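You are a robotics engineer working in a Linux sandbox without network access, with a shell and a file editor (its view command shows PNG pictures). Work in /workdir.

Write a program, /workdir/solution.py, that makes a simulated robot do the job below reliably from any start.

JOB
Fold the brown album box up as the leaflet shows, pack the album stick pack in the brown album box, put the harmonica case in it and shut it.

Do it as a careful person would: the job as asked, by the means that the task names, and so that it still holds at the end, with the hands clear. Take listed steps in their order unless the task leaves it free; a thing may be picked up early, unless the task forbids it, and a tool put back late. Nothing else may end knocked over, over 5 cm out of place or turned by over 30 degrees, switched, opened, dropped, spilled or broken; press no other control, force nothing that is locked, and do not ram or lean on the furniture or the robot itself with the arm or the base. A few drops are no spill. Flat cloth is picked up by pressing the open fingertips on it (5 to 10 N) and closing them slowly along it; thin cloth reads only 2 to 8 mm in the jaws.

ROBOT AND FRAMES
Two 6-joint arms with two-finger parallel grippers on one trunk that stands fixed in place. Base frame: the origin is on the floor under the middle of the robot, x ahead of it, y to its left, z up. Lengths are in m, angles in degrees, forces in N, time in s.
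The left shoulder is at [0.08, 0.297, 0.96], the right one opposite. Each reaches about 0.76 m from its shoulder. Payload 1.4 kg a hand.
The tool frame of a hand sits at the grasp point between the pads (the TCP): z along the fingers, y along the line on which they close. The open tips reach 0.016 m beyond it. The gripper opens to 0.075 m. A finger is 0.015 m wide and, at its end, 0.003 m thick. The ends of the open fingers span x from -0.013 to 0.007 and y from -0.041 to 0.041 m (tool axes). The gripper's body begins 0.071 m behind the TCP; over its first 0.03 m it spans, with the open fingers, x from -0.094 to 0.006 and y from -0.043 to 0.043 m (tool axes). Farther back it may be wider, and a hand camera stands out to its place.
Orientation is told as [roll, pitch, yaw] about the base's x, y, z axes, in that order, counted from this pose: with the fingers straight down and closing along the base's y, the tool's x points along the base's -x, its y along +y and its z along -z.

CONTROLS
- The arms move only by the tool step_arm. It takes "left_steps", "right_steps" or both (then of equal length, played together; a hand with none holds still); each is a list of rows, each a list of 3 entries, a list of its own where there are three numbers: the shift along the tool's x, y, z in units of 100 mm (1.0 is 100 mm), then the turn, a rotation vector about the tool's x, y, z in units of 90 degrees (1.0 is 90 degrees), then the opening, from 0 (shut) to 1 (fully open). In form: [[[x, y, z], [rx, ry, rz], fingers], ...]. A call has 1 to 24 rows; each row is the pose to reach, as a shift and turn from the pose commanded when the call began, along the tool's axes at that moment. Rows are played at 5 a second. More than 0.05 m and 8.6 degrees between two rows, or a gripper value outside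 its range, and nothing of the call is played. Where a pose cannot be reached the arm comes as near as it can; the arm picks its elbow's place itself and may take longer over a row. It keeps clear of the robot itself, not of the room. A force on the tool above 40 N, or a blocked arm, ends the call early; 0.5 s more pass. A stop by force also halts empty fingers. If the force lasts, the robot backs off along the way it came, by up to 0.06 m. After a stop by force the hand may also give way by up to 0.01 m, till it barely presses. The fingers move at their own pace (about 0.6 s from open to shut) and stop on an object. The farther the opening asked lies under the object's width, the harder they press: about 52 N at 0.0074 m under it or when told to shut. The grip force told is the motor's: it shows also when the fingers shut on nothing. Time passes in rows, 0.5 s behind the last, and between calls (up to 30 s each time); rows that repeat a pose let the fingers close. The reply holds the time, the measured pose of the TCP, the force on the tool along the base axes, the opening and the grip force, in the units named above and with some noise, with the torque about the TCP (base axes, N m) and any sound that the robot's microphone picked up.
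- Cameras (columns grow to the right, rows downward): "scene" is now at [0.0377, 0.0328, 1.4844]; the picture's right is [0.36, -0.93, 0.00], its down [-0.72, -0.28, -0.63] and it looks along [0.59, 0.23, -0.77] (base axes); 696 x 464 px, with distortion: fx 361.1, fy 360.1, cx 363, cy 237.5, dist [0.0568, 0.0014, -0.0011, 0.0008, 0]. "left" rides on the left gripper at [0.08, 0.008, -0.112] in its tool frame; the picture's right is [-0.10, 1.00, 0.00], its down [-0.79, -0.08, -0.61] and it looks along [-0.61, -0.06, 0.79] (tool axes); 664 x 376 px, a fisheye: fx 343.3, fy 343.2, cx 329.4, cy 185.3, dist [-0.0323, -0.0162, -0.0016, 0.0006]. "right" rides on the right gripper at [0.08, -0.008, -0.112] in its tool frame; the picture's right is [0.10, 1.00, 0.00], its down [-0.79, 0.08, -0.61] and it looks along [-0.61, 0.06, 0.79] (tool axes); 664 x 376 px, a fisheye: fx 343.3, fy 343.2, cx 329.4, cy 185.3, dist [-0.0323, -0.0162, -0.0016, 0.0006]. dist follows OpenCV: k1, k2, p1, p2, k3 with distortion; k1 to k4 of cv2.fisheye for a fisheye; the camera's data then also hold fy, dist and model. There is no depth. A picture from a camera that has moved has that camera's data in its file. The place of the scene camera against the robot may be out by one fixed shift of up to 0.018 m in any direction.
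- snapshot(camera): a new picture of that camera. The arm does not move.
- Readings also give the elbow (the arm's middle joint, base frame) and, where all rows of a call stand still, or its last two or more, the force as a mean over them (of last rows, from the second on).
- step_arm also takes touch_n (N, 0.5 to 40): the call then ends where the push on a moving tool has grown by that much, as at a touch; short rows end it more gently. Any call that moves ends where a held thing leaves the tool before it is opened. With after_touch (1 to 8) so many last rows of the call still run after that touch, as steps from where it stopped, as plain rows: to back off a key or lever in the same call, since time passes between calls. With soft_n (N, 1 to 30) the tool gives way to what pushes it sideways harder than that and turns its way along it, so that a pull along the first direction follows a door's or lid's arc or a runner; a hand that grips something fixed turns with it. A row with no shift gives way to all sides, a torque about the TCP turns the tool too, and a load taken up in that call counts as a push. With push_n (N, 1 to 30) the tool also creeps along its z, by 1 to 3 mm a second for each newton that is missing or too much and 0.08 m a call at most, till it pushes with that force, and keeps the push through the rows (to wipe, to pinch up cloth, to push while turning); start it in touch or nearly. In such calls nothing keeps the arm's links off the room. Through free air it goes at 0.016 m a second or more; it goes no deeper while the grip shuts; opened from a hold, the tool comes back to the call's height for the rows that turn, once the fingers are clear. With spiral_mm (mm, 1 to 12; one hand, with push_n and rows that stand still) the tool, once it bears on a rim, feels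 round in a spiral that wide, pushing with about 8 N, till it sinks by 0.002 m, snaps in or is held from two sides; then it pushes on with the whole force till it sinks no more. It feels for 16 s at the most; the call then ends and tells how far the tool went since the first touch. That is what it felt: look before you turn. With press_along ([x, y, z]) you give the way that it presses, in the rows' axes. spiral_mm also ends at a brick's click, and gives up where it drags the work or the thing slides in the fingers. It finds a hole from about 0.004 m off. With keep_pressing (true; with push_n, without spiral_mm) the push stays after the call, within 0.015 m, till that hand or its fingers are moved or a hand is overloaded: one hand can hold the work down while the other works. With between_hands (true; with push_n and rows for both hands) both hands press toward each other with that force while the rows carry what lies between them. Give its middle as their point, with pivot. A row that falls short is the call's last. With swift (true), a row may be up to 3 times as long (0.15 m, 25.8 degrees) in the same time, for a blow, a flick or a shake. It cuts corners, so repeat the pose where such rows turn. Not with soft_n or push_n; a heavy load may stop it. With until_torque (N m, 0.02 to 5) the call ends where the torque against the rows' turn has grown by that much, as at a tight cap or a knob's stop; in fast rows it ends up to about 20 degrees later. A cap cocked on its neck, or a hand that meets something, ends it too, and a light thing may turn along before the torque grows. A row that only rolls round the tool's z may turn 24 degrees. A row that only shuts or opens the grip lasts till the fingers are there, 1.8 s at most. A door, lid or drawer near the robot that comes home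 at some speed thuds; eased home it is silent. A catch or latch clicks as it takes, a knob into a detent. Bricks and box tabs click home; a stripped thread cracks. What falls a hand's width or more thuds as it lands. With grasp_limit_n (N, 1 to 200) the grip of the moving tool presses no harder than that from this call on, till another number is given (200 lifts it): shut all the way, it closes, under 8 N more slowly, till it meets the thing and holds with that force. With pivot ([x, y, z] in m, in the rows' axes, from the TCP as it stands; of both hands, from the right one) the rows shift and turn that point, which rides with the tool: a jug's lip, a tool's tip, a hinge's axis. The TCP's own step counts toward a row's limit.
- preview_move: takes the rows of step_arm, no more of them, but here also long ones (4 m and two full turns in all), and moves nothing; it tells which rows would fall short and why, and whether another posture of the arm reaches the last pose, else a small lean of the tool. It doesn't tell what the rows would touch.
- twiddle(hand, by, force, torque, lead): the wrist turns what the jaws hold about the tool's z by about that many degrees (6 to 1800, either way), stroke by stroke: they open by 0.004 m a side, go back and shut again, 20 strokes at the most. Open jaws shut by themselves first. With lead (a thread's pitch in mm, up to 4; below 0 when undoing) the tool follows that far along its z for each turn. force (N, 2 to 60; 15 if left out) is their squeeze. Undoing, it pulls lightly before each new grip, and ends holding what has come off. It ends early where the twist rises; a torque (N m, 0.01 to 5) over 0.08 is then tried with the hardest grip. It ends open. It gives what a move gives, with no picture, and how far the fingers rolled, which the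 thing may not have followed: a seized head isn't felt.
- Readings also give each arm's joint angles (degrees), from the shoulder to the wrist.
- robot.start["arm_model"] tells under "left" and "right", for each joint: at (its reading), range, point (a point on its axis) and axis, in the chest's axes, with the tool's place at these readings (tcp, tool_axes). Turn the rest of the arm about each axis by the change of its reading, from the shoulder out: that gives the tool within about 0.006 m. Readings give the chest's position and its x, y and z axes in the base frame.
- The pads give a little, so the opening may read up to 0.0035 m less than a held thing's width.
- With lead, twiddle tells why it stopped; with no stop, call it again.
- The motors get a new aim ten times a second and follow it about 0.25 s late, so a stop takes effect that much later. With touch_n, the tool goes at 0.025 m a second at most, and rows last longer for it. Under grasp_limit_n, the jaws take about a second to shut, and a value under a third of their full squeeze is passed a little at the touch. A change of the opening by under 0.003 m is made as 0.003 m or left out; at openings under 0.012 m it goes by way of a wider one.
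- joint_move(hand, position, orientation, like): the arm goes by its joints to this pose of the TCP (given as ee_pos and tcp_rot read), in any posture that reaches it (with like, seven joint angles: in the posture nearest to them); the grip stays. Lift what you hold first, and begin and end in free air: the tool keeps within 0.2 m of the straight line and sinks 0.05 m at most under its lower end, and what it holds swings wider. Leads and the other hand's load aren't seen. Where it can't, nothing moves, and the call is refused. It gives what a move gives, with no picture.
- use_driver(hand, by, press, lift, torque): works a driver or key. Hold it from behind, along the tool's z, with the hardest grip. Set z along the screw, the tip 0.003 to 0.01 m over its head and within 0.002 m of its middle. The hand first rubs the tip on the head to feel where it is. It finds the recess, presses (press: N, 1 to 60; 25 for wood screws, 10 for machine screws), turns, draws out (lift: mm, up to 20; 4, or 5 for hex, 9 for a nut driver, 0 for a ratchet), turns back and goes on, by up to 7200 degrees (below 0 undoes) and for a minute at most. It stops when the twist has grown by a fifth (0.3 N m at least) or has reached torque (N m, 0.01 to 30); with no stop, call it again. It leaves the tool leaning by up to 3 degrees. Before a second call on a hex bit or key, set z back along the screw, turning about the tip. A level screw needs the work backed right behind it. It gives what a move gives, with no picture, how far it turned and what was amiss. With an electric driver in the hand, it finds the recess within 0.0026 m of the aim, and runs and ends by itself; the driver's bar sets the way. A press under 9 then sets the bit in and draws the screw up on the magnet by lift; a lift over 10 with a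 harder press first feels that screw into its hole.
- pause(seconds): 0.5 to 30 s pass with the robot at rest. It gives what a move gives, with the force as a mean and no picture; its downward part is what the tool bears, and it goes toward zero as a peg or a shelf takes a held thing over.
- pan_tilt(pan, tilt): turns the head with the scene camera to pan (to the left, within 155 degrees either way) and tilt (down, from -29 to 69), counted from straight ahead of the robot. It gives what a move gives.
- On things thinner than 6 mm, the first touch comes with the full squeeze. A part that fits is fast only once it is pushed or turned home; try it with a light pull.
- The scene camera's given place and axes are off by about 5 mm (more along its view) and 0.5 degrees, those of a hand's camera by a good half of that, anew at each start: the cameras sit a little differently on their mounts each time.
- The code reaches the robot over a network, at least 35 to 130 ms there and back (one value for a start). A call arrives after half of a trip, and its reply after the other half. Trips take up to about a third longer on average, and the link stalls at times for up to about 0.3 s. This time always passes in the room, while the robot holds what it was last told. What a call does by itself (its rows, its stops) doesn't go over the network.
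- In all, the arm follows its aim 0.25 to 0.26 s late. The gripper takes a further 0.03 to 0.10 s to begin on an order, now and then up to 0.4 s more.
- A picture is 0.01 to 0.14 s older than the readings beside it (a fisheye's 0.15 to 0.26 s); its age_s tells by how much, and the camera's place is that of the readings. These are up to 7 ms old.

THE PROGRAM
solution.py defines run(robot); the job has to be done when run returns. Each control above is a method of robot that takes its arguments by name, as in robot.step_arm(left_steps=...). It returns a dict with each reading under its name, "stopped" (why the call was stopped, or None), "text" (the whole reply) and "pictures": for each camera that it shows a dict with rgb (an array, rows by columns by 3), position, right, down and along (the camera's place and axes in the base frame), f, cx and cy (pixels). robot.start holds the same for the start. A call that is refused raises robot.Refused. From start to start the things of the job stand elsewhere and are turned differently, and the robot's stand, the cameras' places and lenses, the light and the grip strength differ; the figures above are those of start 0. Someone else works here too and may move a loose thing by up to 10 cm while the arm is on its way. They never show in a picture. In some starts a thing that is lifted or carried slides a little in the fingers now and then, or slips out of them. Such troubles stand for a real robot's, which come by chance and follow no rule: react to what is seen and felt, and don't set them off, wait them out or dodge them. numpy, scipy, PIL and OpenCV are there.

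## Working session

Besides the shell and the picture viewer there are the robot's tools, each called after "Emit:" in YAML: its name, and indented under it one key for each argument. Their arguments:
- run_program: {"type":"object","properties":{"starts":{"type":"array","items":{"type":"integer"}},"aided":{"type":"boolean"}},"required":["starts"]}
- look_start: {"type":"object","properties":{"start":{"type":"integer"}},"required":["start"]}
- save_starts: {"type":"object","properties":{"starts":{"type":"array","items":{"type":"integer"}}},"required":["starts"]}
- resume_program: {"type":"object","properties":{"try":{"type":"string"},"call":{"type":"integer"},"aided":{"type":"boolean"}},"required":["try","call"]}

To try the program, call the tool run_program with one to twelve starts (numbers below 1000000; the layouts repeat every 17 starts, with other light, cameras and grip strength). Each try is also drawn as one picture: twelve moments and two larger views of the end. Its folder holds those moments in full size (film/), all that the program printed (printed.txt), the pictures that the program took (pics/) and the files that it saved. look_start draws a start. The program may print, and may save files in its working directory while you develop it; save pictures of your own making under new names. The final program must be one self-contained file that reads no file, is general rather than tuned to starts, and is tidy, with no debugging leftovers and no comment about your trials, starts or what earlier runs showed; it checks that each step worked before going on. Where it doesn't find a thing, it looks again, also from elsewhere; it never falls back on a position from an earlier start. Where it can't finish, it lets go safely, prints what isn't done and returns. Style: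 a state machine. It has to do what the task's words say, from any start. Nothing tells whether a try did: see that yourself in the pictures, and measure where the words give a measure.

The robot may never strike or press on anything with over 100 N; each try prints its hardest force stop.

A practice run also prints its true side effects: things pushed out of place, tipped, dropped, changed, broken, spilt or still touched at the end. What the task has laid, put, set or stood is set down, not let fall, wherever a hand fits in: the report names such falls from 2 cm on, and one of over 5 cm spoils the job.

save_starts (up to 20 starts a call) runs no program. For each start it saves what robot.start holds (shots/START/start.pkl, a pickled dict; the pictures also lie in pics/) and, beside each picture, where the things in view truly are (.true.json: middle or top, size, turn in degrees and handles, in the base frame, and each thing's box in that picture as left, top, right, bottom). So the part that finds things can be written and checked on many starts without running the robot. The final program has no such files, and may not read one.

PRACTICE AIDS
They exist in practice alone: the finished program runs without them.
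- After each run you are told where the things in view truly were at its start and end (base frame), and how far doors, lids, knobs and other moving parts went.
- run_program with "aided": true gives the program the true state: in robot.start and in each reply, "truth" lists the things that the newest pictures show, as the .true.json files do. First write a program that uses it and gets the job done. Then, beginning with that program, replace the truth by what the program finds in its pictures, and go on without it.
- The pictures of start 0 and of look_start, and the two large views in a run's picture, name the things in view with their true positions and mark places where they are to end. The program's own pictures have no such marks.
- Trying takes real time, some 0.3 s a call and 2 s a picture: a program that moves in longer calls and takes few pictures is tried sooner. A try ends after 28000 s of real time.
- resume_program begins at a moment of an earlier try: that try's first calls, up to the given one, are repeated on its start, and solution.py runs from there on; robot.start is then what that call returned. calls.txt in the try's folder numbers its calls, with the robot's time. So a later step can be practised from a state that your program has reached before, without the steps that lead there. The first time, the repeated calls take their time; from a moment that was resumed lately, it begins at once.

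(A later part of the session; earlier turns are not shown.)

View /tmp/m.png

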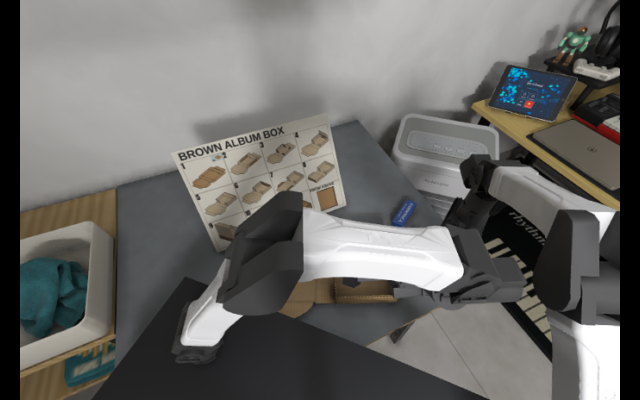

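```bash
cd /workdir/dev; cat ck.py; grep -n "def forward" -A32 src/10_geom.py; grep -n "def joint_room" -A14 src/10_geom.py; ls ../runs/073_start2/ | head -40 | tr '\n' ' '; grep -l "meet the other" ../runs/*/log.txt | wc -l
```

```text
import sys; sys.path.insert(0,'/workdir/dev')
from lib import *
import glob
def load(path):
    t,p,b=pickle.load(open(path,'rb'))
    class Loader(pickle.Unpickler):
        def persistent_load(self,k): return None if k in('ROBOT','REPLY','NONE') else globals()[k]
    old=Loader(io.BytesIO(zlib.decompress(b))).load()[0]
    job=Job.__new__(Job); i=Bench.__init__; Bench.__init__=lambda *a:None; job.__init__(None); Bench.__init__=i
    vars(job).update({k:v for k,v in vars(old).items() if k!='steps'}); job.planner=Planner(job.site,job.belief.box); return job
126:def forward(hand, q):
127-    """Place and axes of the tool, and a point on and the direction of each joint's axis."""
128-    points, axes = np.empty((6, 3)), np.empty((6, 3))
129-    p, R = ROOT[hand], np.eye(3)
130-    links = ((0, 0, 0), (0.02, 0, 0), (0, 0, UPPER), (0.245, 0, 0.06), (0.074, 0, 0), (0, 0, 0))
131-    turns = ((EZ, q[0]), (EY, q[1]), (EY, q[2] - 90), (EY, q[3]), (-EZ, q[4] - 90), (EX, q[5]))
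132-    for i, (link, (axis, angle)) in enumerate(zip(links, turns)):
133-        p = p + R @ link
134-        R = R @ rot(axis * angle)
135-        points[i], axes[i] = p, R @ axis
136-    return p + R @ (0.1663, 0, -0.044), R @ ROLL_TO_TOOL, points, axes
137-
138-
139-def inverse(hand, p, R):
140-    """Joint angles for one or many tool poses, and by how many mm the arm is short of being stretched out."""
141-    wrist = p - 0.1663 * R[..., 2] - 0.044 * R[..., 0] - ROOT[hand]
142-    q1 = np.arctan2(wrist[..., 1], wrist[..., 0])
143-    c, s = np.cos(q1), np.sin(q1)
144-    ahead = [R[..., 0, k] * c + R[..., 1, k] * s for k in range(3)]
145-    dip = np.arctan2(-R[..., 2, 2], ahead[2])
146-    u = wrist[..., 0] * c + wrist[..., 1] * s - 0.074 * np.cos(dip) - 0.02
147-    w = wrist[..., 2] + 0.074 * np.sin(dip)
148-    span = np.hypot(u, w)
149-    bend = np.arccos(np.clip((span ** 2 - UPPER ** 2 - FORE ** 2) / (2 * UPPER * FORE), -1, 1))
150-    q2 = (np.arctan2(u, w) - np.arctan2(FORE * np.sin(bend), UPPER + FORE * np.cos(bend))) / RAD
151-    q3 = bend / RAD + FORE_BEND
152-    q5 = np.arccos(np.clip(R[..., 1, 2] * c - R[..., 0, 2] * s, -1, 1))
153-    x, y = (np.sin(dip) * ahead[k] + np.cos(dip) * R[..., 2, k] for k in range(2))
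154-    q = np.stack([q1 / RAD, q2, q3, dip / RAD - (q2 + q3 - 90), q5 / RAD, np.arctan2(y, -x) / RAD], -1)
155-    return q, (UPPER + FORE - span) * 1000
156-
157-
158-def joint_room(hand, p, R):
158:def joint_room(hand, p, R):
159-    """How far poses are from the arm's limits (degrees or mm, whichever is less)."""
160-    q, slack = inverse(hand, p, R)
161-    return np.minimum(np.minimum(q - JOINT_LOW, JOINT_HIGH - q).min(-1), slack)
162-
163-
164-def gravity_torque(hand, q):
165-    p, R, points, axes = forward(hand, q)
166-    middles = np.array([(points[1] + points[2]) / 2, (points[2] + points[3]) / 2, points[4],
167-                        points[5] + axes[5] * 0.04, p + R @ (-0.04, 0, -0.1)])
168-    masses = np.triu(np.tile([1.2, 1.0, 0.45, 0.4, 0.7], (6, 1)), -1)
169-    arms = masses @ middles - masses.sum(1)[:, None] * points
170-    return 9.81 * (arms[:, 0] * axes[:, 1] - arms[:, 1] * axes[:, 0])
calls.txt ck0022.bin ck0035.bin ck0045.bin ck0055.bin ck0065.bin ck0087.bin ck0098.bin ck0111.bin ck0121.bin ck0131.bin ck0143.bin ck0165.bin ck0188.bin ck0201.bin ck0244.bin ck0256.bin film film.png i0249.pkl i0256.pkl i0261.pkl log.txt pics printed.txt solution.py v0007.pkl v0009.pkl v0011.pkl v0013.pkl v0016.pkl v0018.pkl v0020.pkl v0022.pkl v0024.pkl v0035.pkl v0045.pkl v0055.pkl v0065.pkl v0067.pkl 9
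```

```bash
cd /workdir/dev; cat > t.py <<'E'
from ck import *
np.set_printoptions(precision=0,suppress=True,linewidth=150)
for c in ('0244','0256'):
    t,p,b=pickle.load(open(f'/workdir/runs/073_start2/ck{c}.bin','rb'))
    j=load(f'/workdir/runs/073_start2/ck{c}.bin')
    P={}
    for h,a in j.arms.items():
        q=inverse(h,*a.command)[0]; p,R,pts,ax=forward(h,q)
        P[h]=np.vstack([pts[1:5],p+R@(-.044,0,-.17),p+R@(-.043,0,-.1),p+R@(0.08,0,-.112),p])*1000
        print(c,h,q); print(P[h].T)
    print(cdist(P['left'],P['right']))
E
python3 t.py; head -50 t_col4.py; grep -h "meet the other" ../runs/0[5-7]*/log.txt | cut -c1-60 | head -20
```

```text
0244 left [-69.  46.  80.  55.  47.  -1.]
[[  67.  134.  216.  215.  213.  256.  203.  303.]
 [ 281.  104. -115. -113. -114.  -95.   17.  -29.]
 [ 960. 1143. 1047.  973.  976.  925.  935.  852.]]
0244 right [37. 44. 63. 55. 91. 13.]
[[  76.  222.  423.  441.  440.  457.  346.  444.]
 [-288. -178.  -26.  -13.  -13.   -2.  -52.   -3.]
 [ 960. 1150. 1135. 1065. 1068. 1001.  976.  893.]]
[[569. 520. 502. 487. 487. 484. 435. 477.]
 [436. 295. 317. 337. 336. 368. 312. 413.]
 [239. 121. 242. 248. 247. 270. 161. 298.]
 [224. 189. 278. 263. 264. 267. 145. 267.]
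 [222. 186. 278. 265. 265. 269. 147. 270.]
 [267. 243. 277. 246. 247. 233. 112. 212.]
 [331. 291. 300. 272. 273. 262. 164. 245.]
 [361. 343. 308. 254. 256. 215. 133. 149.]]
0256 left [-70.  42.  80.  59.  47.  -2.]
[[  67.  128.  211.  211.  209.  252.  199.  300.]
 [ 281.  117. -107. -106. -107.  -88.   23.  -23.]
 [ 960. 1157. 1078. 1004. 1007.  955.  964.  882.]]
0256 right [19. 47. 70. 56. 90. 30.]
[[  79.  263.  495.  504.  503.  510.  389.  480.]
 [-294. -232. -154. -151. -151. -148. -125. -136.]
 [ 960. 1139. 1081. 1008. 1012.  942.  941.  838.]]
[[575. 578. 623. 617. 617. 618. 519. 599.]
 [458. 375. 463. 485. 484. 513. 416. 538.]
 [257. 148. 288. 304. 303. 331. 225. 361.]
 [234. 192. 299. 296. 296. 309. 190. 317.]
 [232. 190. 300. 299. 298. 311. 193. 320.]
 [269. 234. 281. 264. 265. 265. 142. 260.]
 [338. 316. 364. 354. 354. 356. 242. 346.]
 [357. 333. 309. 272. 273. 252. 148. 217.]]
exec(open('t_col3.py').read().split("if __name__")[0])
def chain(hand,p,R,par):
    q=inverse(hand,p,R)[0]; _,_,pts,_=forward(hand,q)
    x1,z1,r1,x0,z0,r0,rw,rf=par
    k=np.linspace(0,1,9)[:,None]
    a=p+R@(x1/1e3,0,z1/1e3); b=p+R@(x0/1e3,0,z0/1e3)
    P_=np.vstack([a+(b-a)*k, pts[4]+(pts[3]-pts[4])*k, pts[3]+(pts[2]-pts[3])*k]); r=np.r_[r1+(r0-r1)*k[:,0],[rw]*9,[rf]*9]/1e3
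    return P_,r
def res(par,which=0,show=False):
    out=[]
    for Lc,Lr,Lw,start,goal,R,s in rows:
        p=goal+unit(start-goal)*s
        g,i=gap(chain('left',*(Lc,Lr)[which],par),chain('right',p,R,par))
        out.append(g if s else min(g,0))
        if show: print('%.0f/%.0f(%d,%d)'%(g,s*1e3,*i),end=' ')
    return np.array(out)
for which in (0,1):
  r=least_squares(res,[-44,-80,35,-44,-160,35,35,35],args=(which,),loss='soft_l1',f_scale=3,diff_step=0.01,max_nfev=30)
  print(which,r.x,np.percentile(r.fun,[0,5,25,50,75,95,100]))
res(r.x,1,True)
right hand would fall short: row 2 (row 2: the arm would mee
235 travel L w0 g43 !left hand OOR: row 4 (row 4: the arm wo
239 lock L (-76,-68,48) w0 g43 !left hand OOR: row 7 (row 7:
242 travel L w75 box(378,60,22) !left hand OOR: row 2 (row 2
245 travel L w75 !left hand OOR: row 1 (row 1: the arm would
246 travel R w75 !right hand OOR: row 1 (row 1: the arm woul
257 travel L w75 !left hand OOR: row 3 (row 3: the arm would
258 travel R w74 !right hand OOR: row 1 (row 1: the arm woul
260 travel R w74 !right hand OOR: row 1 (row 1: the arm woul
262 take R (16,-227,77) w74 !right hand OOR: row 1 (row 1: t
263 take R (16,-227,77) w68 !right hand OOR: row 1 (row 1: t
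264 take R (16,-227,77) w52 !right hand OOR: row 1 (row 1: t
265 carry R (16,-226,78) w36 !right hand OOR: row 1 (row 1: 
```

```bash
cd /workdir/dev; cat > p1.py <<'E'

def skeleton(hand,q):
    p,R,pts,_=forward(hand,q)
    return np.vstack([pts[1:5],p+R@(-.044,0,-.17),p+R@(-.043,0,-.1),p+R@(0.08,0,-.112),p])
def dense(s):
    k=np.linspace(0,1,7)[:,None]
    return np.vstack([s[0]+(s[1]-s[0])*k,s[1]+(s[2]-s[1])*k,s[3:]])
def run(robot):
    rng=np.random.default_rng(int(robot.start['left_ee_pos'][0]*1e4)); out=[]
    S={h:(np.array(robot.start[h+'_ee_pos']),from_rpy(robot.start[h+'_tcp_rot'])) for h in ROOT}
    while len(out)<500:
        mid=np.array([rng.uniform(.3,.5),rng.uniform(-.12,.2),0.85]); Q={}
        for h in ROOT:
            p=mid+rng.uniform(-1,1,3)*(.13,.16,.07); R=rot(rng.normal(size=3)*(28,28,0))@facing(rng.uniform(-180,180))
            if joint_room(h,p,R)<3 or p[0]<0.27: break
            Q[h]=(p,R,inverse(h,p,R)[0])
        if len(Q)<2: continue
        d=cdist(*[dense(skeleton(h,Q[h][2])) for h in ROOT])*1000
        if not 70<min(d[:14].min(),d[:,:14].min())<190 or d[14:,14:].min()<135: continue
        steps={h+'_steps':[[((Q[h][0]-S[h][0])@S[h][1]*10).tolist(),(rotvec(S[h][1].T@Q[h][1])/90).tolist(),0.0]] for h in ROOT}
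        try: t=robot.preview_move(**steps)['text']
        except robot.Refused as e: t='REF '+str(e)
        out.append((Q['left'][2],Q['right'][2],t))
    pickle.dump(out,open('probe.pkl','wb'))
E
./mk.sh p1.py
```

```text
(no output)
```

Emit:
run_program:
  starts: [0]
  aided: true

```text
start 0: the program ran to its end; ended at 76 s after 500 calls; force stops 0; side effects: none; picture: runs/074_start0/film.png
truly, at the start (base frame, m): brown album box middle [0.436, 0.229, 0.741], turned 41.0 degrees; album stick pack middle [0.543, -0.026, 0.749], turned 178.0 degrees; brown album box inside top [0.435, 0.23, 0.743], turned 41.0 degrees; harmonica case middle [0.638, 0.041, 0.751], turned -84.0 degrees; brown album box left back ear middle [0.275, 0.23, 0.741], turned to 0.0 degrees (shut 90.0, open 0.0); brown album box back wall middle [0.366, 0.309, 0.741], turned to -0.0 degrees (shut 90.0, open 0.0); brown album box left lid wing middle [0.214, 0.316, 0.741], turned to 0.0 degrees (shut 90.0, open 0.0); brown album box left side middle [0.344, 0.15, 0.741], turned to 0.0 degrees (shut 90.0, open 0.0); brown album box lid middle [0.3, 0.386, 0.741], turned to 0.0 degrees (shut 90.0, open 0.0); brown album box right back ear middle [0.458, 0.388, 0.741], turned to 0.0 degrees (shut 90.0, open 0.0); brown album box lid flap middle [0.237, 0.459, 0.741], turned to 0.0 degrees (shut 90.0, open 0.0); brown album box left front ear middle [0.415, 0.069, 0.741], turned to -0.0 degrees (shut 90.0, open 0.0); brown album box right lid wing middle [0.382, 0.461, 0.741], turned to 0.0 degrees (shut 90.0, open 0.0); brown album box front wall middle [0.505, 0.149, 0.741], turned to -0.0 degrees (shut 90.0, open 0.0); brown album box right side middle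 [0.527, 0.308, 0.741], turned to 0.0 degrees (shut 90.0, open 0.0); brown album box wall top middle [0.524, 0.128, 0.741], turned to -0.0 degrees (shut 90.0, open 0.0)
truly, at the end (base frame, m): brown album box middle [0.436, 0.229, 0.741], turned 41.0 degrees; album stick pack middle [0.543, -0.026, 0.749], turned 178.0 degrees; brown album box inside top [0.435, 0.23, 0.743], turned 41.0 degrees; harmonica case middle [0.638, 0.041, 0.751], turned -84.0 degrees; brown album box left back ear middle [0.275, 0.23, 0.741], turned to 0.0 degrees (shut 90.0, open 0.0); brown album box back wall middle [0.366, 0.309, 0.741], turned to -0.0 degrees (shut 90.0, open 0.0); brown album box left lid wing middle [0.214, 0.316, 0.741], turned to 0.0 degrees (shut 90.0, open 0.0); brown album box left side middle [0.344, 0.15, 0.741], turned to 0.0 degrees (shut 90.0, open 0.0); brown album box lid middle [0.3, 0.386, 0.741], turned to 0.0 degrees (shut 90.0, open 0.0); brown album box right back ear middle [0.458, 0.388, 0.741], turned to 0.0 degrees (shut 90.0, open 0.0); brown album box left front ear middle [0.415, 0.069, 0.741], turned to -0.0 degrees (shut 90.0, open 0.0); brown album box lid flap middle [0.237, 0.459, 0.741], turned to 0.0 degrees (shut 90.0, open 0.0); brown album box right lid wing middle [0.382, 0.461, 0.741], turned to 0.0 degrees (shut 90.0, open 0.0); brown album box front wall middle [0.505, 0.149, 0.741], turned to -0.0 degrees (shut 90.0, open 0.0); brown album box right side middle [0.527, 0.308, 0.741], turned to 0.0 degrees (shut 90.0, open 0.0); brown album box wall top middle [0.524, 0.128, 0.741], turned to -0.0 degrees (shut 90.0, open 0.0)
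truly, parts that move: brown album box left back ear turns from 90 (shut) to 0 (open) degrees: 0 at the start, 0 to 0 on the way, 0 at the end; brown album box back wall turns from 90 (shut) to 0 (open) degrees: -0 at the start, -0 to -0 on the way, -0 at the end; brown album box left lid wing turns from 90 (shut) to 0 (open) degrees: 0 at the start, 0 to 0 on the way, 0 at the end; brown album box left side turns from 90 (shut) to 0 (open) degrees: 0 at the start, 0 to 0 on the way, 0 at the end; brown album box lid turns from 90 (shut) to 0 (open) degrees: 0 at the start, 0 to 0 on the way, 0 at the end; brown album box right back ear turns from 90 (shut) to 0 (open) degrees: 0 at the start, 0 to 0 on the way, 0 at the end; brown album box lid flap turns from 90 (shut) to 0 (open) degrees: 0 at the start, 0 to 0 on the way, 0 at the end; brown album box left front ear turns from 90 (shut) to 0 (open) degrees: -0 at the start, -0 to -0 on the way, -0 at the end
```

```bash
cd /workdir/dev; python3 - <<'E'
import pickle,glob,re,collections
o=pickle.load(open(sorted(glob.glob('/workdir/runs/*/probe.pkl'))[-1],'rb'))
c=collections.Counter(re.sub(r'-?[0-9.]+','#',t)[:330] for _,_,t in o)
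for k,v in c.most_common(8): print(v,repr(k))
E
```

```text
381 'every row is in reach'
52 'left hand would fall short: row # (row #: the arm would meet the other arm; short by # m and # degrees; another posture of the arm reaches the last pose)\nright hand would fall short: row # (row #: the arm would meet the other arm; short by # m and # degrees; another posture of the arm reaches the last pose)'
17 'right hand would fall short: row # (row #: the arm would meet the other arm; short by # m and # degrees; another posture of the arm reaches the last pose)'
9 "left hand would fall short: row # (row #: the arm would meet the robot's body; short by # m and # degrees; no clear posture reaches the last pose from here; it does with the tool turned by [#, #, #] degrees about the base axes)"
8 'left hand would fall short: row # (row #: the arm would meet the other arm; short by # m and # degrees; another posture of the arm reaches the last pose)\nright hand would fall short: row # (row #: the arm would meet the other arm; short by # m and # degrees; no clear posture reaches the last pose from here; it does with the tool'
7 'left hand would fall short: row # (row #: the arm would meet the other arm; short by # m and # degrees; another posture of the arm reaches the last pose)'
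6 "right hand would fall short: row # (row #: the arm would meet the robot's body; short by # m and # degrees; no clear posture reaches the last pose from here; it does with the tool turned by [#, #, #] degrees about the base axes)"
5 'right hand would fall short: row # (row #: the arm would meet the other arm; short by # m and # degrees; no clear posture reaches the last pose from here; it does with the tool turned by [#, #, #] degrees about the base axes)'
```

```bash
cd /workdir/dev; cat > t.py <<'E'
from lib import *
import glob
np.set_printoptions(precision=0,suppress=True,linewidth=170)
exec(open('p1.py').read().split('def run')[0])
o=pickle.load(open(sorted(glob.glob('/workdir/runs/*/probe.pkl'))[-1],'rb'))
body=[(a,b,t) for a,b,t in o if 'body' in t]
for a,b,t in body[:8]:
    h='left' if re.search("left[^\n]*body",t) else 'right'; q=a if h=='left' else b; s=skeleton(h,q)*1000
    print(h,q,s[2],s[4],s[6],re.search(r"body; short by ([0-9.]+)",t).group(1))
o=[r for r in o if 'body' not in r[2]]
y=np.array(['other arm' in t for _,_,t in o])
SK=[np.array([skeleton(h,r[i]) for r in o])*1000 for i,h in enumerate(ROOT)]
def balls(s,par):
    k=np.linspace(0,1,7)[None,:,None]
    P=np.concatenate([s[:,:1]+(s[:,1:2]-s[:,:1])*k,s[:,1:2]+(s[:,2:3]-s[:,1:2])*k,s[:,3:7]],1)
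    return P,np.r_[[par[0]]*6,par[1],par[1],[par[2]]*5,par[3],par[4],par[4],par[5],par[6]]
def gap(par):
    (a,ra),(b,rb)=balls(SK[0],par),balls(SK[1],par)
    d=np.linalg.norm(a[:,:,None]-b[:,None],axis=-1)-ra[:,None]-rb
    return d.min((1,2)),d
from scipy.optimize import minimize
f=lambda par: np.logaddexp(0,np.where(y,1,-1)*gap(par)[0]/6).clip(0,4).sum()+0.002*((par-55)**2).sum()
r=minimize(f,np.array([60,60,55,60,70,47,35.]),method='Powell'); print(r.x,r.fun)
g,d=gap(r.x)
print('hit',np.percentile(g[y],[0,50,75,85,90,95,100]),y.sum()); print('free',np.percentile(g[~y],[0,1,3,5,10,25]))
for i in np.flatnonzero(y&(g>8)): print(int(g[i]),np.unravel_index(d[i].argmin(),d[i].shape),re.findall(r"short by ([0-9.]+) m and ([0-9.]+)",o[i][2]))
E
python3 t.py | sed 's/np.int64//g'
```

```text
right [ 71.  63.  83.  81. 156.  27.] [207. 116. 910.] [186.  67. 861.] [172. -65. 891.] 0.015
left [-73.  45. 112.  20.  26. -10.] [165. -41. 945.] [163. -46. 873.] [168.  81. 820.] 0.052
left [ -76.   56.   77.   54.   36. -114.] [ 169. -145.  987.] [ 164. -138.  916.] [ 154. -177.  785.] 0.121
right [ 73.  50.  80.  23. 139.  38.] [ 191.  130. 1018.] [198. 162. 955.] [179. 122. 825.] 0.097
left [-79.  74.  49.  68.  39.  45.] [ 156. -202.  950.] [ 150. -189.  879.] [233. -91. 927.] 0.031
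right [ 73.  44.  90.  22. 130.  75.] [ 180.  104. 1019.] [186. 132. 954.] [139. 167. 830.] 0.098
right [ 70.  24. 126.  47. 126. -86.] [ 166.  -16. 1018.] [157. -35. 950.] [282. -83. 977.] 0.06
right [ 83.  76.  58.   9. 154. -39.] [118. 191. 900.] [120. 235. 843.] [194. 122. 821.] 0.109
[47. 68. 59. 31. 69. 67. 43.] 169.33402165390305
hit [-51.  -2.   8.  19.  24.  39.  73.] 94
free [-39. -20.  -5.   0.   4.  16.]
22 ((16), (14)) [('0.005', '1.0')]
41 ((15), (16)) [('0.005', '1.0')]
8 ((3), (15)) [('0.012', '1.0'), ('0.012', '2.0')]
12 ((16), (15)) [('0.087', '22.0'), ('0.095', '7.0')]
33 ((14), (17)) [('0.039', '17.0'), ('0.118', '15.0')]
19 ((15), (16)) [('0.073', '12.0')]
38 ((16), (14)) [('0.031', '8.0')]
63 ((16), (16)) [('0.085', '14.0'), ('0.136', '12.0')]
8 ((16), (16)) [('0.027', '5.0')]
46 ((15), (10)) [('0.178', '34.0'), ('0.159', '24.0')]
19 ((14), (16)) [('0.118', '28.0'), ('0.079', '40.0')]
8 ((15), (8)) [('0.011', '3.0')]
15 ((16), (15)) [('0.003', '1.0')]
22 ((15), (16)) [('0.013', '9.0'), ('0.01', '4.0')]
31 ((16), (15)) [('0.02', '1.0')]
51 ((9), (17)) [('0.182', '46.0'), ('0.172', '16.0')]
18 ((14), (16)) [('0.014', '23.0'), ('0.093', '19.0')]
24 ((16), (15)) [('0.083', '22.0'), ('0.129', '11.0')]
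8 ((16), (14)) [('0.003', '1.0')]
35 ((10), (15)) [('0.204', '20.0')]
16 ((6), (15)) [('0.01', '3.0')]
12 ((12), (10)) [('0.195', '49.0'), ('0.191', '53.0')]
9 ((16), (16)) [('0.027', '20.0'), ('0.084', '12.0')]
72 ((16), (16)) [('0.1', '14.0'), ('0.179', '26.0')]
10 ((14), (15)) [('0.01', '1.0')]
8 ((15), (16)) [('0.023', '8.0'), ('0.035', '14.0')]
```

```bash
cd /workdir/dev; cat > t.py <<'E'
from ck import *
np.set_printoptions(precision=0,suppress=True,linewidth=170)
def sk(hand,pose):
    q=inverse(hand,pose.tcp+pose.push/400,pose.R)[0]; p,R,pts,_=forward(hand,q)
    return np.vstack([(pts[1]+pts[2])/2,pts[2],(pts[2]+pts[3])/2,pts[3],pts[4],p+R@(-.043,0,-.1)])*1000
for run,c,step in (('073_start2','0201','front'),('073_start9','0218','front'),('073_start13','0203','front'),('073_start9','0538','lid'),('064_start0','0472','lid')):
    j=load(f'/workdir/runs/{run}/ck{c}.bin')
    log=open(f'/workdir/runs/{run}/log.txt').read(); log=log[log.index(f'== {step} 0'):]
    m=re.search(r"ROOM (\[.*\]) '.*\[(.*)\]",log); cast=eval(m.group(1)); box=np.array(m.group(2).split(),float)
    F=CARD.frames(box,{'side L':88,'side R':88})
    if step=='front':
        r=Roller(F,*cast[1][1:]); w=j.steps['front'].sequel(j.site,box,('right',cast[1][1:])); pr=Presser(F,*w)
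        prs=list(zip(Pitcher(F,*cast[0][1:]).duet,r.duet))+[(pr.pose(press=22),r.duet[-1]),(pr.pose(45),r.duet[-1])]
    else: prs=list(zip(Closer(F,*cast[0][1:]).duet,Tucker(F,*cast[1][1:]).duet)); w=None
    print(run,cast,w,box)
    for a,b in prs:
        d=cdist(sk('left',a),sk('right',b)); e=d.copy(); e[4:,4:]=999; print('  ',int(e.min()),divmod(int(e.argmin()),6),int(d[4,4]),end='')
    print()
E
python3 t.py
```

```text
073_start2 [('l', 'side L', 28, -1, 20), ('r', -35, -1, 15)] (-75, -1, 45) [375.  57.  22.]
   419 (5, 2) 455   368 (3, 5) 355   218 (3, 4) 210   212 (4, 3) 199   178 (4, 3) 173   143 (3, 0) 251   66 (3, 1) 250
073_start9 [('l', 'side R', 48, -1, 0), ('r', 35, -1, 25)] (75, -1, 5) [357. 200.  24.]
   390 (3, 5) 423   270 (3, 5) 326   169 (3, 5) 207   191 (3, 5) 195   192 (2, 3) 177   129 (2, 3) 167   169 (2, 3) 197
073_start13 [('l', 'side R', 48, -1, 0), ('r', 35, -1, 25)] (75, -1, 5) [358. 180.  19.]
   390 (3, 5) 423   270 (3, 5) 326   169 (3, 5) 207   191 (3, 5) 195   187 (2, 3) 177   123 (2, 3) 167   163 (2, 3) 197
073_start9 [('l', 1, 15), ('r', -1, 25)] None [483.  41.  30.]
   326 (3, 5) 355   353 (5, 3) 375
064_start0 [('l', 1, 25), ('r', -1, 25)] None [460.  57.  30.]
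   314 (3, 5) 356   347 (3, 5) 374
```

```bash
cd /workdir/runs; sed -n '/^== ears 0/,$p' 073_start4/log.txt | grep -vE '^[0-9]+ (travel [LR] w[0-9]+( g[0-9]+)?$|snapshot)' | cut -c1-170 | sed 's/ g3[0-9]//' | head -120
```

```text
== ears 0 call 146 t=276 sL=85 sR=82
ROOM [('r', 'front ear L', -1, 0)] '18') [347.5 140.6  53.3]
149 LOOK r ok 0.96 dbox[ 7.   0.4 -0.1]
150 swing R (-101,-113,29) w40
151 swing R (-100,-111,29) w2 g51
152 swing R (-68,-85,31) w2 g51 feL=78 box(341,140,56)
153 swing R (-80,-51,32) w2 g51 feL=144
155 swing R (-67,-81,31) w2 g51 feL=82
156 swing R (-68,-81,78) w30
158 LOOK r ok 0.96 dbox[4.5 1.1 2.1] feL=80/82
== ears 1 call 158 t=313 
PLACE [345.6 142.3  57. ] -> [300.  100.   15.9] 9 9 cpu 4
161 LOOK l ok 0.72 dbox[5.7 1.6 0.2]
162 take L (101,28,31) w32
163 take L (98,28,31) w2 g50 sR=89
164 slide_box L (34,-28,31) w2 g50 box(297,100,16)
165 leave L (34,-28,31) w28 sR=84
166 leave L (35,-29,83) w28
168 LOOK l ok 0.78 dbox[ 10.2   6.8 -13.6]
ROOM [('r', 'front ear R', 1, 0)] '7') [301.  100.4  16.5]
171 LOOK r ok 0.85 dbox[4.6 1.3 0.3]
172 swing R (102,-124,47) w40 !right hand OOR: row 1 (row 1: joint 4 at its end (1 is at the shoulder); short by 0.008 m and 2.0 degrees)
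173 swing R (98,-124,39) w2 g51 box(295,100,16)
174 swing R (58,-85,43) w2 g51 feR=79 box(300,105,15)
175 swing R (78,-40,40) w2 g50 feR=146
177 swing R (60,-82,44) w2 g51 feR=83
178 swing R (56,-87,88) w30
180 LOOK r ok 0.94 dbox[ 6.1  1.3 -0.6] feR=82/83
== ears 2 call 180 t=374 
PLACE [306.4 105.2  15.7] -> [340.  140.   33.9] 5 -35 cpu 1
PLACE [306.4 105.2  15.7] -> [340.  140.   33.9] 5 11 cpu 0
ROOM [('l', 'back ear R', 1, 0)] '21') [306.4 105.2  15.7]
183 LOOK l ok 0.75 dbox[5.4 0.5 0.4]
184 swing L (102,124,34) w40
185 swing L (101,123,33) w2 g51 box(303,104,16)
186 swing L (56,87,38) w2 g51 beR=78
187 swing L (83,36,35) w2 g51 beR=157
189 swing L (55,78,38) w2 g51 beR=90
190 swing L (58,78,82) w30
192 LOOK l ok 0.84 dbox[ 2.9 -0.2  0.1] beR=89/90
== ears 3 call 192 t=413 
PLACE [306.4 103.7  16.2] -> [320.  120.   33.9] 5 -40 cpu 0
== front 0 call 192 t=413 beR=90 feL=82 feR=83 sL=85 sR=84
PLACE [306.4 103.7  16.2] -> [320.  120.   33.9] 5 15 cpu 0
194 LOOK l ok 0.76 dbox[4.8 0.1 0. ]
195 take L (100,27,31) w32
196 take L (98,29,30) w2 g51 sR=90 box(306,104,16)
197 slide_box L (101,69,29) w2 g51 box(317,122,34)
198 leave L (101,69,29) w28 sR=84
199 leave L (101,69,83) w28
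201 LOOK l ok 0.72 dbox[-1.2 -0.8  6.6]
ROOM [('l', 'side R', 48, -1, 0), ('r', 35, -1, 25)] '15') [320.4 121.2  33.6]
204 LOOK r ok 0.90 dbox[ 5.   0.1 -0.1]
207 LOOK l ok 0.74 dbox[4.6 0.4 0.1]
208 take L (100,47,30) w32
209 take L (99,49,28) w2 g52 sR=90 box(319,123,34)
210 raise_wall L (99,60,51) w2 g51 back=3 lid=17 sL=80 box(316,129,34,t19)
211 raise_wall R B(79,103) A(79,103) th-35 w0
212 raise_wall R B(43,133) A(43,133) th-35 w0
213 raise_wall R B(14,155) A(14,155) th-30 w0
214 raise_wall R B(-8,168) A(-8,168) th-21 w0
215 raise_wall L (102,43,37) w2 g51 R B(15,84) A(15,84) th-21 w0 back=-2 front=4 lid=4 box(323,123,33,t4)
216 raise_wall L (100,43,28) w2 g51 back=0 front=1 box(324,119,34)
217 roll R B(-10,86) A(-10,86) th-17 w0
218 roll R B(-27,86) A(-27,86) th-18 w0
219 roll R B(-49,78) A(-49,78) th-19 w0
220 roll R B(-54,69) A(-45,66) th-18 w9
221 roll R B(-47,66) A(18,46) th-17 w68 feL=74
222 roll R B(-44,62) A(14,26) th-32 w68
223 roll R B(-49,56) A(-9,31) th-31 w48 feL=96
224 roll R B(-48,39) A(-3,22) th-21 w48 feL=89
225 roll R B(-49,27) A(-3,17) th-12 w48
226 roll R B(-42,13) A(-3,8) th-7 w40
227 roll R B(-35,4) A(-3,3) th-3 w32
228 roll R B(-32,2) A(-3,2) th0 w29
229 roll R B(-29,2) A(-1,2) th0 w27 g4
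230 clamp R B(-22,2) A(-3,2) th-0 w19 feL=91
231 clamp R B(-7,4) A(-5,4) th0 w2 g51 box(324,121,33)
232 leave L (98,49,18) w28 sR=84 box(325,123,35)
233 leave L (104,43,82) w28
234 travel L w0 feL=88
235 lock L (76,-73,62) w0
236 lock L (70,-73,39) w0 feR=71 sR=92
237 lock R B(-6,2) A(4,2) th1 w10 feL=85
238 lock R B(-7,2) A(6,2) th1 w13
239 lock R B(-3,3) A(-1,3) th1 w2 g51 feL=89 box(326,125,35)
240 lock L (69,-73,40) w0
241 lock R B(-7,2) A(3,2) th1 w10 feL=85
242 lock R B(-6,2) A(7,2) th1 w13
243 lock R B(-4,2) A(-2,2) th1 w2 g51 feL=89
244 lock L (69,-72,40) w0
245 lock R B(-7,2) A(3,2) th1 w10 feL=85
246 lock R B(-7,2) A(6,2) th1 w13
247 lock R B(-5,2) A(-3,2) th0 w2 g51 feL=89
248 lock L (69,-72,39) w0
249 lock R B(-9,2) A(1,2) th0 w10 feL=86
250 lock R B(-10,2) A(3,2) th1 w13
251 lock R B(-4,2) A(-2,2) th1 w2 g51 feL=89
252 lock L (71,-75,113) w0 sR=84
253 lock R B(-15,3) A(12,3) th1 w28 feL=85 box(326,127,35)
254 lock R B(-17,73) A(10,73) th1 w28
257 LOOK r ok 0.65 dbox[ 5.8 -1.6  0.6] back=2/-0 lid=0/3 front=29/0 feR=86/70 top=86/0 inner=94/0
TROUBLE the front wall's tabs are not home
258 let_go L (138,396,282) w74
259 let_go L (138,396,282) w74
260 let_go R (-43,-89,122) w75
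261 let_go R (-43,-89,122) w75
END t=532 back=-0 beL=0 beR=90 flap=0 front=0 feL=85 feR=70 inner=0 lid=3 sL=81 sR=84 top=0 wL=0 wR=0
```

```bash
cd /workdir/runs; sed -n '/^== sides 6/,/^[0-9]* roll /p' 073_start10/log.txt | grep -vE '^[0-9]+ (travel [LR] w[0-9]+( g[0-9]+)?$|snapshot)' | cut -c1-150 | sed 's/ g[345][0-9]//' | grep -vE "^[0-9]+ (iron|lift|scoop) " | head -120
```

```text
== sides 6 call 89 t=173 
PLACE [347.  150.7  -2.6] -> [400.  200.  -16.5] 6 20 cpu 5
91 LOOK l ok 0.76 dbox[-4.4 -0.6  2.5]
92 take L (99,28,30) w32
93 take L (98,29,28) w2 sR=89
94 slide_box L (156,57,30) w2 box(406,201,-16)
95 leave L (156,57,30) w28 sR=81
96 leave L (157,59,83) w28
98 LOOK l ok 0.85 dbox[ 2.2  5.3 -9.3]
ROOM [('l', 'side L', 25, 1, 0)] '21') [401.5 199.5 -16.3]
101 LOOK l ok 0.95 dbox[ 3.3  5.9 -9.4]
112 LOOK l ok 0.96 dbox[  2.8   6.2 -10. ] sL=3/3
== sides 7 call 112 t=216 
ROOM [('l', 'side R', 0, 1, 0)] '15') [407.8 199.2 -16.2]
115 LOOK l ok 0.89 dbox[ 2.9  6.2 -9.7]
125 LOOK l ok 0.86 dbox[ 3.3  7.5 -9.3] sR=83/83
== sides 8 call 125 t=247 
ROOM [('l', 'side L', 25, 1, 0)] '19') [397.9 204.7 -17.5]
128 LOOK l ok 0.97 dbox[ 3.3  6.7 -9.5]
139 LOOK l ok 0.96 dbox[  2.2   5.2 -10.5] sL=15/15
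== sides 9 call 139 t=273 
ROOM [('l', 'side L', 25, -1, 0)] '21') [405.3 199.6 -17.5]
142 LOOK l ok 0.94 dbox[  3.8   6.9 -10.3]
152 LOOK l ok 0.85 dbox[  3.2   7.1 -10.6] sL=31/16
== sides 10 call 152 t=298 
ROOM [('l', 'side L', 0, -1, 0)] '22') [413.3 201.5 -16.3]
154 LOOK l ok 0.90 dbox[  3.9   7.1 -10.7] sL=23/16
164 LOOK l ok 0.99 dbox[  3.9   6.9 -11.9] sL=53/53
== sides 11 call 164 t=317 
ROOM [('l', 'side L', 0, -1, 0)] '20') [427.1 200.3 -15.9]
174 LOOK l ok 0.96 dbox[  4.2   7.5 -12. ] sL=71/70
== sides 12 call 174 t=341 
ROOM [('l', 'side L', 0, -1, 0)] '20') [426.5 200.1 -16.1]
184 LOOK l ok 0.93 dbox[  4.3   7.9 -12.1] sL=79/80 sR=84/82
== sides 13 call 184 t=364 
ROOM [('l', 'side L', 0, -1, 0)] '20') [425.6 200.4 -16.2]
194 LOOK l ok 0.95 dbox[  4.7   6.6 -12.1] sL=81/82
== sides 14 call 194 t=388 
== ears 0 call 194 t=388 sL=82 sR=82
ROOM [('l', 'front ear L', -1, 0)] '25') [426.9 199.  -16.2]
196 LOOK l ok 0.90 dbox[  4.5   5.9 -11.8]
197 swing L (-104,-112,30) w40
198 swing L (-103,-111,31) w2
199 swing L (-72,-84,34) w2 feL=79 box(427,204,-14)
200 swing L (-86,-49,33) w2 feL=146 box(427,206,-14)
202 swing L (-73,-78,34) w2 feL=83
203 swing L (-75,-80,80) w30
205 LOOK l ok 0.98 dbox[  3.7   6.4 -10.6] feL=82/83
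== ears 1 call 205 t=418 
ROOM [('l', 'front ear R', 1, 0)] '15') [422.9 206.1 -14.2]
207 LOOK l ok 0.86 dbox[ 19.9   2.8 -10.1]
208 swing L (97,-123,26) w39 feR=4 box(422,210,-15)
209 swing L (97,-123,29) w0 feR=1 box(418,212,-16)
210 swing L (57,-83,30) w0 box(405,226,-19)
211 swing L (65,-39,15) w0 box(403,228,-19)
213 swing L (57,-82,29) w0
214 swing L (64,-82,65) w30 box(399,232,-20) !left hand OOR: row 6 (row 6: joint 4 at its end (1 is at the shoulder); short by 0.011 m and 0.0 degrees
216 LOOK l FAIL 0.27 dbox[ 46.8 -17.   -2.3] feR=85/1
217 travel L w75 !left hand OOR: row 1 (row 1: joint 4 at its end (1 is at the shoulder); short by 0.012 m and 1.0 degrees)
218 LOOK l ok 0.62 dbox[ -7.3 -38.6  -9.5] feR=79/1
== ears 2 call 218 t=453 
PLACE [385.  180.7 -20.9] -> [380.  220.   19.5] 8 11 cpu 2
ROOM [('l', 'back ear L', -1, 0)] '25') [385.  180.7 -20.9]
220 LOOK l ok 0.89 dbox[-0.1 12.8 -9.6] feR=78/1
221 swing L (-106,113,31) w40
222 swing L (-105,113,31) w2 box(396,232,-20)
223 swing L (-70,85,36) w2 beL=75 box(387,228,-24)
224 swing L (-91,46,34) w2 beL=152 box(384,228,-26)
226 swing L (-71,78,36) w2 beL=85
227 swing L (-76,77,81) w30
229 LOOK l ok 0.92 dbox[-5.7  3.   0.2] beL=86/85 feR=72/1
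== ears 3 call 229 t=487 
ROOM [('l', 'front ear R', 1, 0)] '25') [377.3 230.4 -25.5]
231 LOOK l FAIL 0.22 dbox[-5.7  3.   0.2] feR=72/1
233 LOOK l ok 0.81 dbox[-5.2  3.2  0.5] feR=72/1
234 swing L (60,-89,40) w40
235 swing L (58,-88,38) w0
236 swing L (80,-37,28) w0 sR=80
237 swing L (86,-35,27) w0 sR=78
239 swing L (57,-76,28) w0
240 swing L (63,-76,82) w30
242 LOOK l FAIL 0.25 dbox[-5.2  3.2  0.5] sR=82/78 feR=85/1
244 LOOK l FAIL 0.50 dbox[-5.2  3.2  0.5] sR=82/78 feR=85/1
246 LOOK l ok 0.78 dbox[-4.9  2.8  0.6] feR=108/1
== ears 4 call 246 t=520 
PLACE [378.1 230.3 -25.1] -> [380.  220.   25.5] 10 25 cpu 0
ROOM [('l', 'back ear R', 1, 15)] '19') [378.1 230.3 -25.1]
248 LOOK l ok 0.66 dbox[-1.4  3.6  0.6] feL=81/83 feR=108/1
249 swing L (135,133,55) w40 !left hand OOR: row 4 (row 4: joint 4 at its end (1 is at the shoulder); short by 0.014 m and 3.0 degrees)
250 swing L (75,121,48) w0 beR=2
251 swing L (46,74,48) w0
252 swing L (73,37,43) w0
254 swing L (47,79,49) w0
255 swing L (52,75,90) w30 !left hand OOR: row 6 (row 6: joint 4 at its end (1 is at the shoulder); short by 0.012 m and 0.0 degrees)
257 LOOK l ok 0.86 dbox[-1.8  3.9  0.5] feL=81/83 beR=2/2 feR=108/1
== ears 5 call 257 t=552 
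PLACE [380.9 231.3 -25.3] -> [380.  220.   25.5] 10 25 cpu 0
ROOM [('l', 'back ear R', 1, 15)] '19') [380.9 231.3 -25.3]
259 LOOK l ok 0.88 dbox[-4.4  4.1  0.4] feL=79/83 feR=108/1
260 swing L (91,119,33) w40
261 swing L (81,118,35) w2 beR=11 sR=75 box(374,225,-22)
262 swing L (51,75,41) w2 beR=88 box(377,219,-21)
263 swing L (81,36,36) w2 beR=152 sR=77 box(382,216,-20)
265 swing L (54,78,41) w2 beR=84
266 swing L (59,76,89) w30
267 travel L w74 !left hand OOR: row 1 (row 1: joint 4 at its end (1 is at the shoulder); short by 0.006 m and 3.0 degrees)
268 LOOK l ok 0.84 dbox[-6.9  2.3  0.6] beR=83/84 feR=108/1
== ears 6 call 268 t=584 
== front 0 call 268 t=584 beL=85 beR=84 feL=83 sL=82 sR=77
PLACE [374.9 218.4 -19.7] -> [380.  220.   25.5] 9 12 cpu 0
270 LOOK l ok 0.72 dbox[-5.4  0.8  0.6] feR=107/1
271 take L (-101,-21,29) w32
272 take L (-100,-21,28) w2 sL=90 box(379,216,-20)
273 slide_box L (-53,-82,29) w2 box(384,216,25)
274 leave L (-54,-82,29) w28 sL=82
275 leave L (-55,-80,83) w28
277 LOOK l FAIL 0.41 dbox[-18.    5.8  23. ] feR=107/1
279 LOOK l ok 0.81 dbox[-19.7   3.4  22.7] feR=108/1
ROOM [('l', 'side R', 48, -1, 0), ('r', 35, -1, 25)] '12') [378.4 217.6  25.1]
283 LOOK r ok 0.79 dbox[-4.4  1.8  0.2] feR=108/1
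```

```bash
cd /workdir/dev; sed -n 60,224p src/50_strokes.py
```

```text
    def edge(self, angle):
        """The lower corner of the panel's free edge."""
        return polar(self.length, angle) + polar(THICK / 2, angle - 90)

    def edge_height(self, angle):
        return (self.afloat[2] - TABLE) * 1000 + self.edge(angle + self.slope)[1]

    def heel(self, depth, tilt, gap, up=0, **loads):
        """The inner finger stands `depth` mm inside the crease."""
        return self.pose((-depth - 3, 1.5 + up), -gap / 2 - 3, tilt, gap, **loads)

    def toe(self, place, tilt, gap, **loads):
        """The outer fingertip is at `place`."""
        return self.pose(place, gap / 2, tilt, gap, **loads)

    def lift(self, arm, angle):
        """Pinches the edge of a panel that lies low against the inner finger, and rocks the hand back on that."""
        reach = self.edge(angle)[0]
        arm.glide(self.toe((reach + 7, 45), -4.5, WIDE), self.toe((reach + 7, 5), -4.5, WIDE))
        arm.glide(self.toe((reach + 7, -1.5), -4.5, WIDE, press=2.5),
                  self.toe((reach - 2, -1.5), -4.5, WIDE, press=2, inward=1), speed=0.02)
        now = self.measure(arm, WIDE / 2)[0]
        self.origin = self.origin + self.out * min(0, now - reach) / 1000
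        depth = WIDE - max(now, reach)
        x, z = self.edge(np.arange(angle, 80.0)) + [[depth + 3], [-1.5]]
        overlap = max(0.0, z[0] + 3)
        spans = np.sqrt(x * x + z * z - overlap ** 2)
        tilts = (np.arctan2(z, x) - np.arctan2(overlap, spans)) / RAD

        def pose(tilt, twist=0.0):
            late = np.clip((tilt - 10) / 18, 0, 1)
            return self.heel(depth, tilt, np.interp(tilt, tilts, spans), press=25 - 7 * late, inward=5 - 4 * late,
                             twist=twist, squeeze=np.interp(tilt, (-2.3, 8, 26), (11, 13, 14)))

        arm.glide(self.heel(depth, -3.5, WIDE, press=3, twist=0.12),
                  self.heel(depth, -2.6, WIDE, press=25, inward=5, twist=0.22))
        arm.glide(pose(-2.6, 0.22), dwell=2, grasp_limit_n=21 if angle < 5 else 16)
        arm.glide(pose(1.5), spin=5)
        arm.glide(pose(6), pose(10), spin=15)
        arm.glide(*[pose(tilt) for tilt in np.linspace(10, self.top, 5)[1:]], spin=25)
        arm.glide(self.heel(depth, self.top, WIDE, press=6), grasp_limit_n=200)
        arm.glide(self.heel(depth, 0, WIDE, press=1), self.heel(depth, 0, WIDE, 50))

    def scooping_tilt(self, angle):
        return float(np.clip(angle + self.slope - 30 + min((self.afloat[2] - self.origin[2]) * 1000, 8), -22, 0))

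    def scoop(self, arm, angle, top=20):
        """Gets the outer finger under the raised edge, closes on the panel and turns it up."""
        height, room, first = (self.afloat[2] - self.origin[2]) * 1000, self.edge_height(angle), self.scooping_tilt(angle)
        self.origin, angle = self.afloat, angle + self.slope
        bite = min((self.length + 4) * sin(angle - first), (room - 1) / cos(first))
        press = 3 if bite * cos(first) > room - 3 else 0

        def pose(a, tilt, spare=0, up=0, **loads):
            sunk = np.clip(self.edge(a)[1] - self.edge(angle)[1], 0, height) - np.interp(a, (65, 100), (0, height + 5))
            gap = (bite * cos(a - tilt) + THICK) / sin(a - tilt)
            return self.toe(self.edge(a) + (spare, -sunk) + polar(up - bite, tilt + 90), tilt, gap + spare, **loads)

        arm.glide(pose(angle, first, 8, 50), pose(angle, first, 8, 8))
        arm.glide(pose(angle, first, 8, press=press), speed=0.03)
        arm.glide(pose(angle, first, press=press), speed=0.02, grasp_limit_n=200)
        for part in np.split(np.linspace(angle, 90 + top, 25)[1:], 4):
            arm.glide(*[pose(a, max(first, a - 90), squeeze=6, press=press * 0.7) for a in part], speed=0.03)
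        rest = self.edge(0.5 * (90 + top))[0]
        back = [self.pose(polar(self.length - bite, 90 + t) + (0, 5), 0, t, 3, squeeze=3) for t in (top / 2, 0, -11)]
        arm.glide(*back, self.toe((rest + 8, 30), -11, 45), self.toe((rest + 12, 64), 0, 55), speed=0.04)

    def iron(self, arm, angle, goal):
        """Folds a half raised panel far over and keeps it there, so that it springs back to upright."""
        depth = min(WIDE - self.edge(angle)[0] - 7, self.length + 6)
        arm.glide(self.heel(depth, -2.3, WIDE, 45), self.heel(depth, -2.3, WIDE, 8))
        arm.glide(self.heel(depth, -2.3, WIDE, press=3), speed=0.02)
        depth = -self.measure(arm, -WIDE / 2 - 3)[0] - 3
        foot = np.array([-depth - 3, 1.5])
        if depth * cos(self.top) < self.length:
            goal = min(goal, 88 + self.top + np.arcsin(depth * cos(self.top) / self.length) / RAD)
        arm.glide(self.heel(depth, -2.3, WIDE, press=self.PRESS),
                  self.heel(depth, -2.3, depth + self.edge(angle)[0] + 3, press=self.PRESS),
                  grasp_limit_n=8 if angle < 70 else 9.5)
        way = []
        for a in np.append(np.arange(angle, goal - 2, 4), goal):
            tilt = np.clip(max((a - angle) * 0.4, (a - 65) * 0.65) - 1, 0, self.top)
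            x, z = self.edge(a) - foot
            span = x * cos(tilt) + z * sin(tilt)
            if a > 90 + tilt:
                tilt = min(tilt, bearing(self.edge(a) * (1 - 9 / self.length) - foot))
                span = ((depth + 3) * sin(a) + 1.5 * cos(a) + 1.5) / sin(a - tilt)
            way.append(self.heel(depth, tilt, span - 3, press=self.PRESS, squeeze=1))
        for k in range(0, len(way), 8):
            arm.glide(*way[k:k + 8])
        arm.rig.call("pause", seconds=6)
        arm.glide(*[self.heel(depth, tilt, gap, press=10) for gap in np.linspace(span - 3, WIDE, 5)[1:]],
                  self.heel(depth, 0, WIDE, press=2), self.heel(depth, 0, WIDE, 66), grasp_limit_n=200)
        return goal


class EarTurner:
    """Takes an ear from above and swings it about its upright crease."""

    def __init__(self, frames, crease, flip, first):
        parent, point, out, _ = PANELS[crease]
        R, offset = (part[NAMES.index(parent)] for part in frames)
        self.out = R @ (*out, 0)
        self.axis = np.cross(self.out, R[:, 2])
        self.up = self.axis * np.sign(self.axis[2])
        self.origin = offset + R @ (np.sign(point[0]) * 127, point[1], THICK / 2) / 1000
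        self.flip, self.first, self.cost = flip, first, first / 4

    @property
    def outline(self):
        return [self.vantage(0), self.pose(85, 30, 45), self.pose(0, 45, 0, self.first)] + [
            self.pose(a, 3) for a in np.linspace(self.first, 156, 5)]

    def vantage(self, angle):
        return self.pose(angle, WIDE, 55, max(angle, self.first))

    def pose(self, angle, gap, up=0, turn=None, squeeze=0, press=0):
        out = rot(self.axis * angle) @ self.out
        x = rot(self.axis * (angle if turn is None else turn)) @ self.out * self.flip
        return Pose(self.origin + (out * (40 + 5 * self.flip) + self.up * up) / 1000,
                    np.array([x, np.cross(-self.up, x), -self.up]).T, gap / 1000, push=-EZ * press,
                    aim=max(gap - squeeze, 0) / 1000)

    def swing(self, arm, angle, goal):
        first = max(angle, self.first)
        arm.glide(self.pose(angle, 40, 35, first), self.pose(angle, 40, 0, first), dwell=1)
        arm.glide(self.pose((angle + first) / 2, 20, 0, first), self.pose(first, 3, squeeze=3),
                  dwell=2, speed=0.03, grasp_limit_n=200)
        arm.glide(*[self.pose(a, 3, squeeze=3, press=3) for a in np.linspace(first, goal, int((goal - first) / 7.5) + 2)])
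        arm.rig.call("pause", seconds=6)
        rest = goal * 0.57
        arm.glide(*[self.pose(a, 3, squeeze=3, press=3) for a in np.linspace(goal, rest, 10)[1:]])
        arm.glide(self.pose(rest, 30), self.pose(rest, 30), self.pose(rest, 30, 45))


class WallHolder:
    """Holds a side wall from above, to slide the box or to pitch it about its back crease."""

    WAYS = ((28, -20), (1, -1), range(-20, 30, 5))

    def __init__(self, frames, side, y, flip, lean):
        R, offset = (part[NAMES.index(side)] for part in frames)
        self.R, self.origin = frames[0][0], frames[1][0]
        self.point = (offset + R @ (np.sign(PANELS[side][1][0]) * 0.125, y / 1000, 0.0015) - self.origin) @ self.R * 1000
        self.axes = rot(-EX * lean) @ np.array([-flip * EY, -flip * EX, -EZ]).T
        self.cost = abs(lean) / 5

    @property
    def outline(self):
        return [self.pose(0, WIDE, 55), self.pose(0)]

    def pose(self, pitch, gap=3, up=0, press=0):
        hinge, turn = np.array([0, HALF_Y, THICK / 2]), rot(-EX * pitch)
        at = hinge + turn @ (self.point + EZ * up - hinge)
        return Pose(self.origin + self.R @ at / 1000, self.R @ turn @ self.axes, gap / 1000, push=-EZ * press,
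                    aim=0 if gap <= 3 else None)

    def take(self, arm):
        arm.glide(self.pose(0, 32, 40), self.pose(0, 32), dwell=1)
        arm.glide(self.pose(0), dwell=4, grasp_limit_n=200)

    def leave(self, arm):
        arm.glide(self.pose(0, 28), dwell=2)
        arm.glide(self.pose(0, 28, 55))
```

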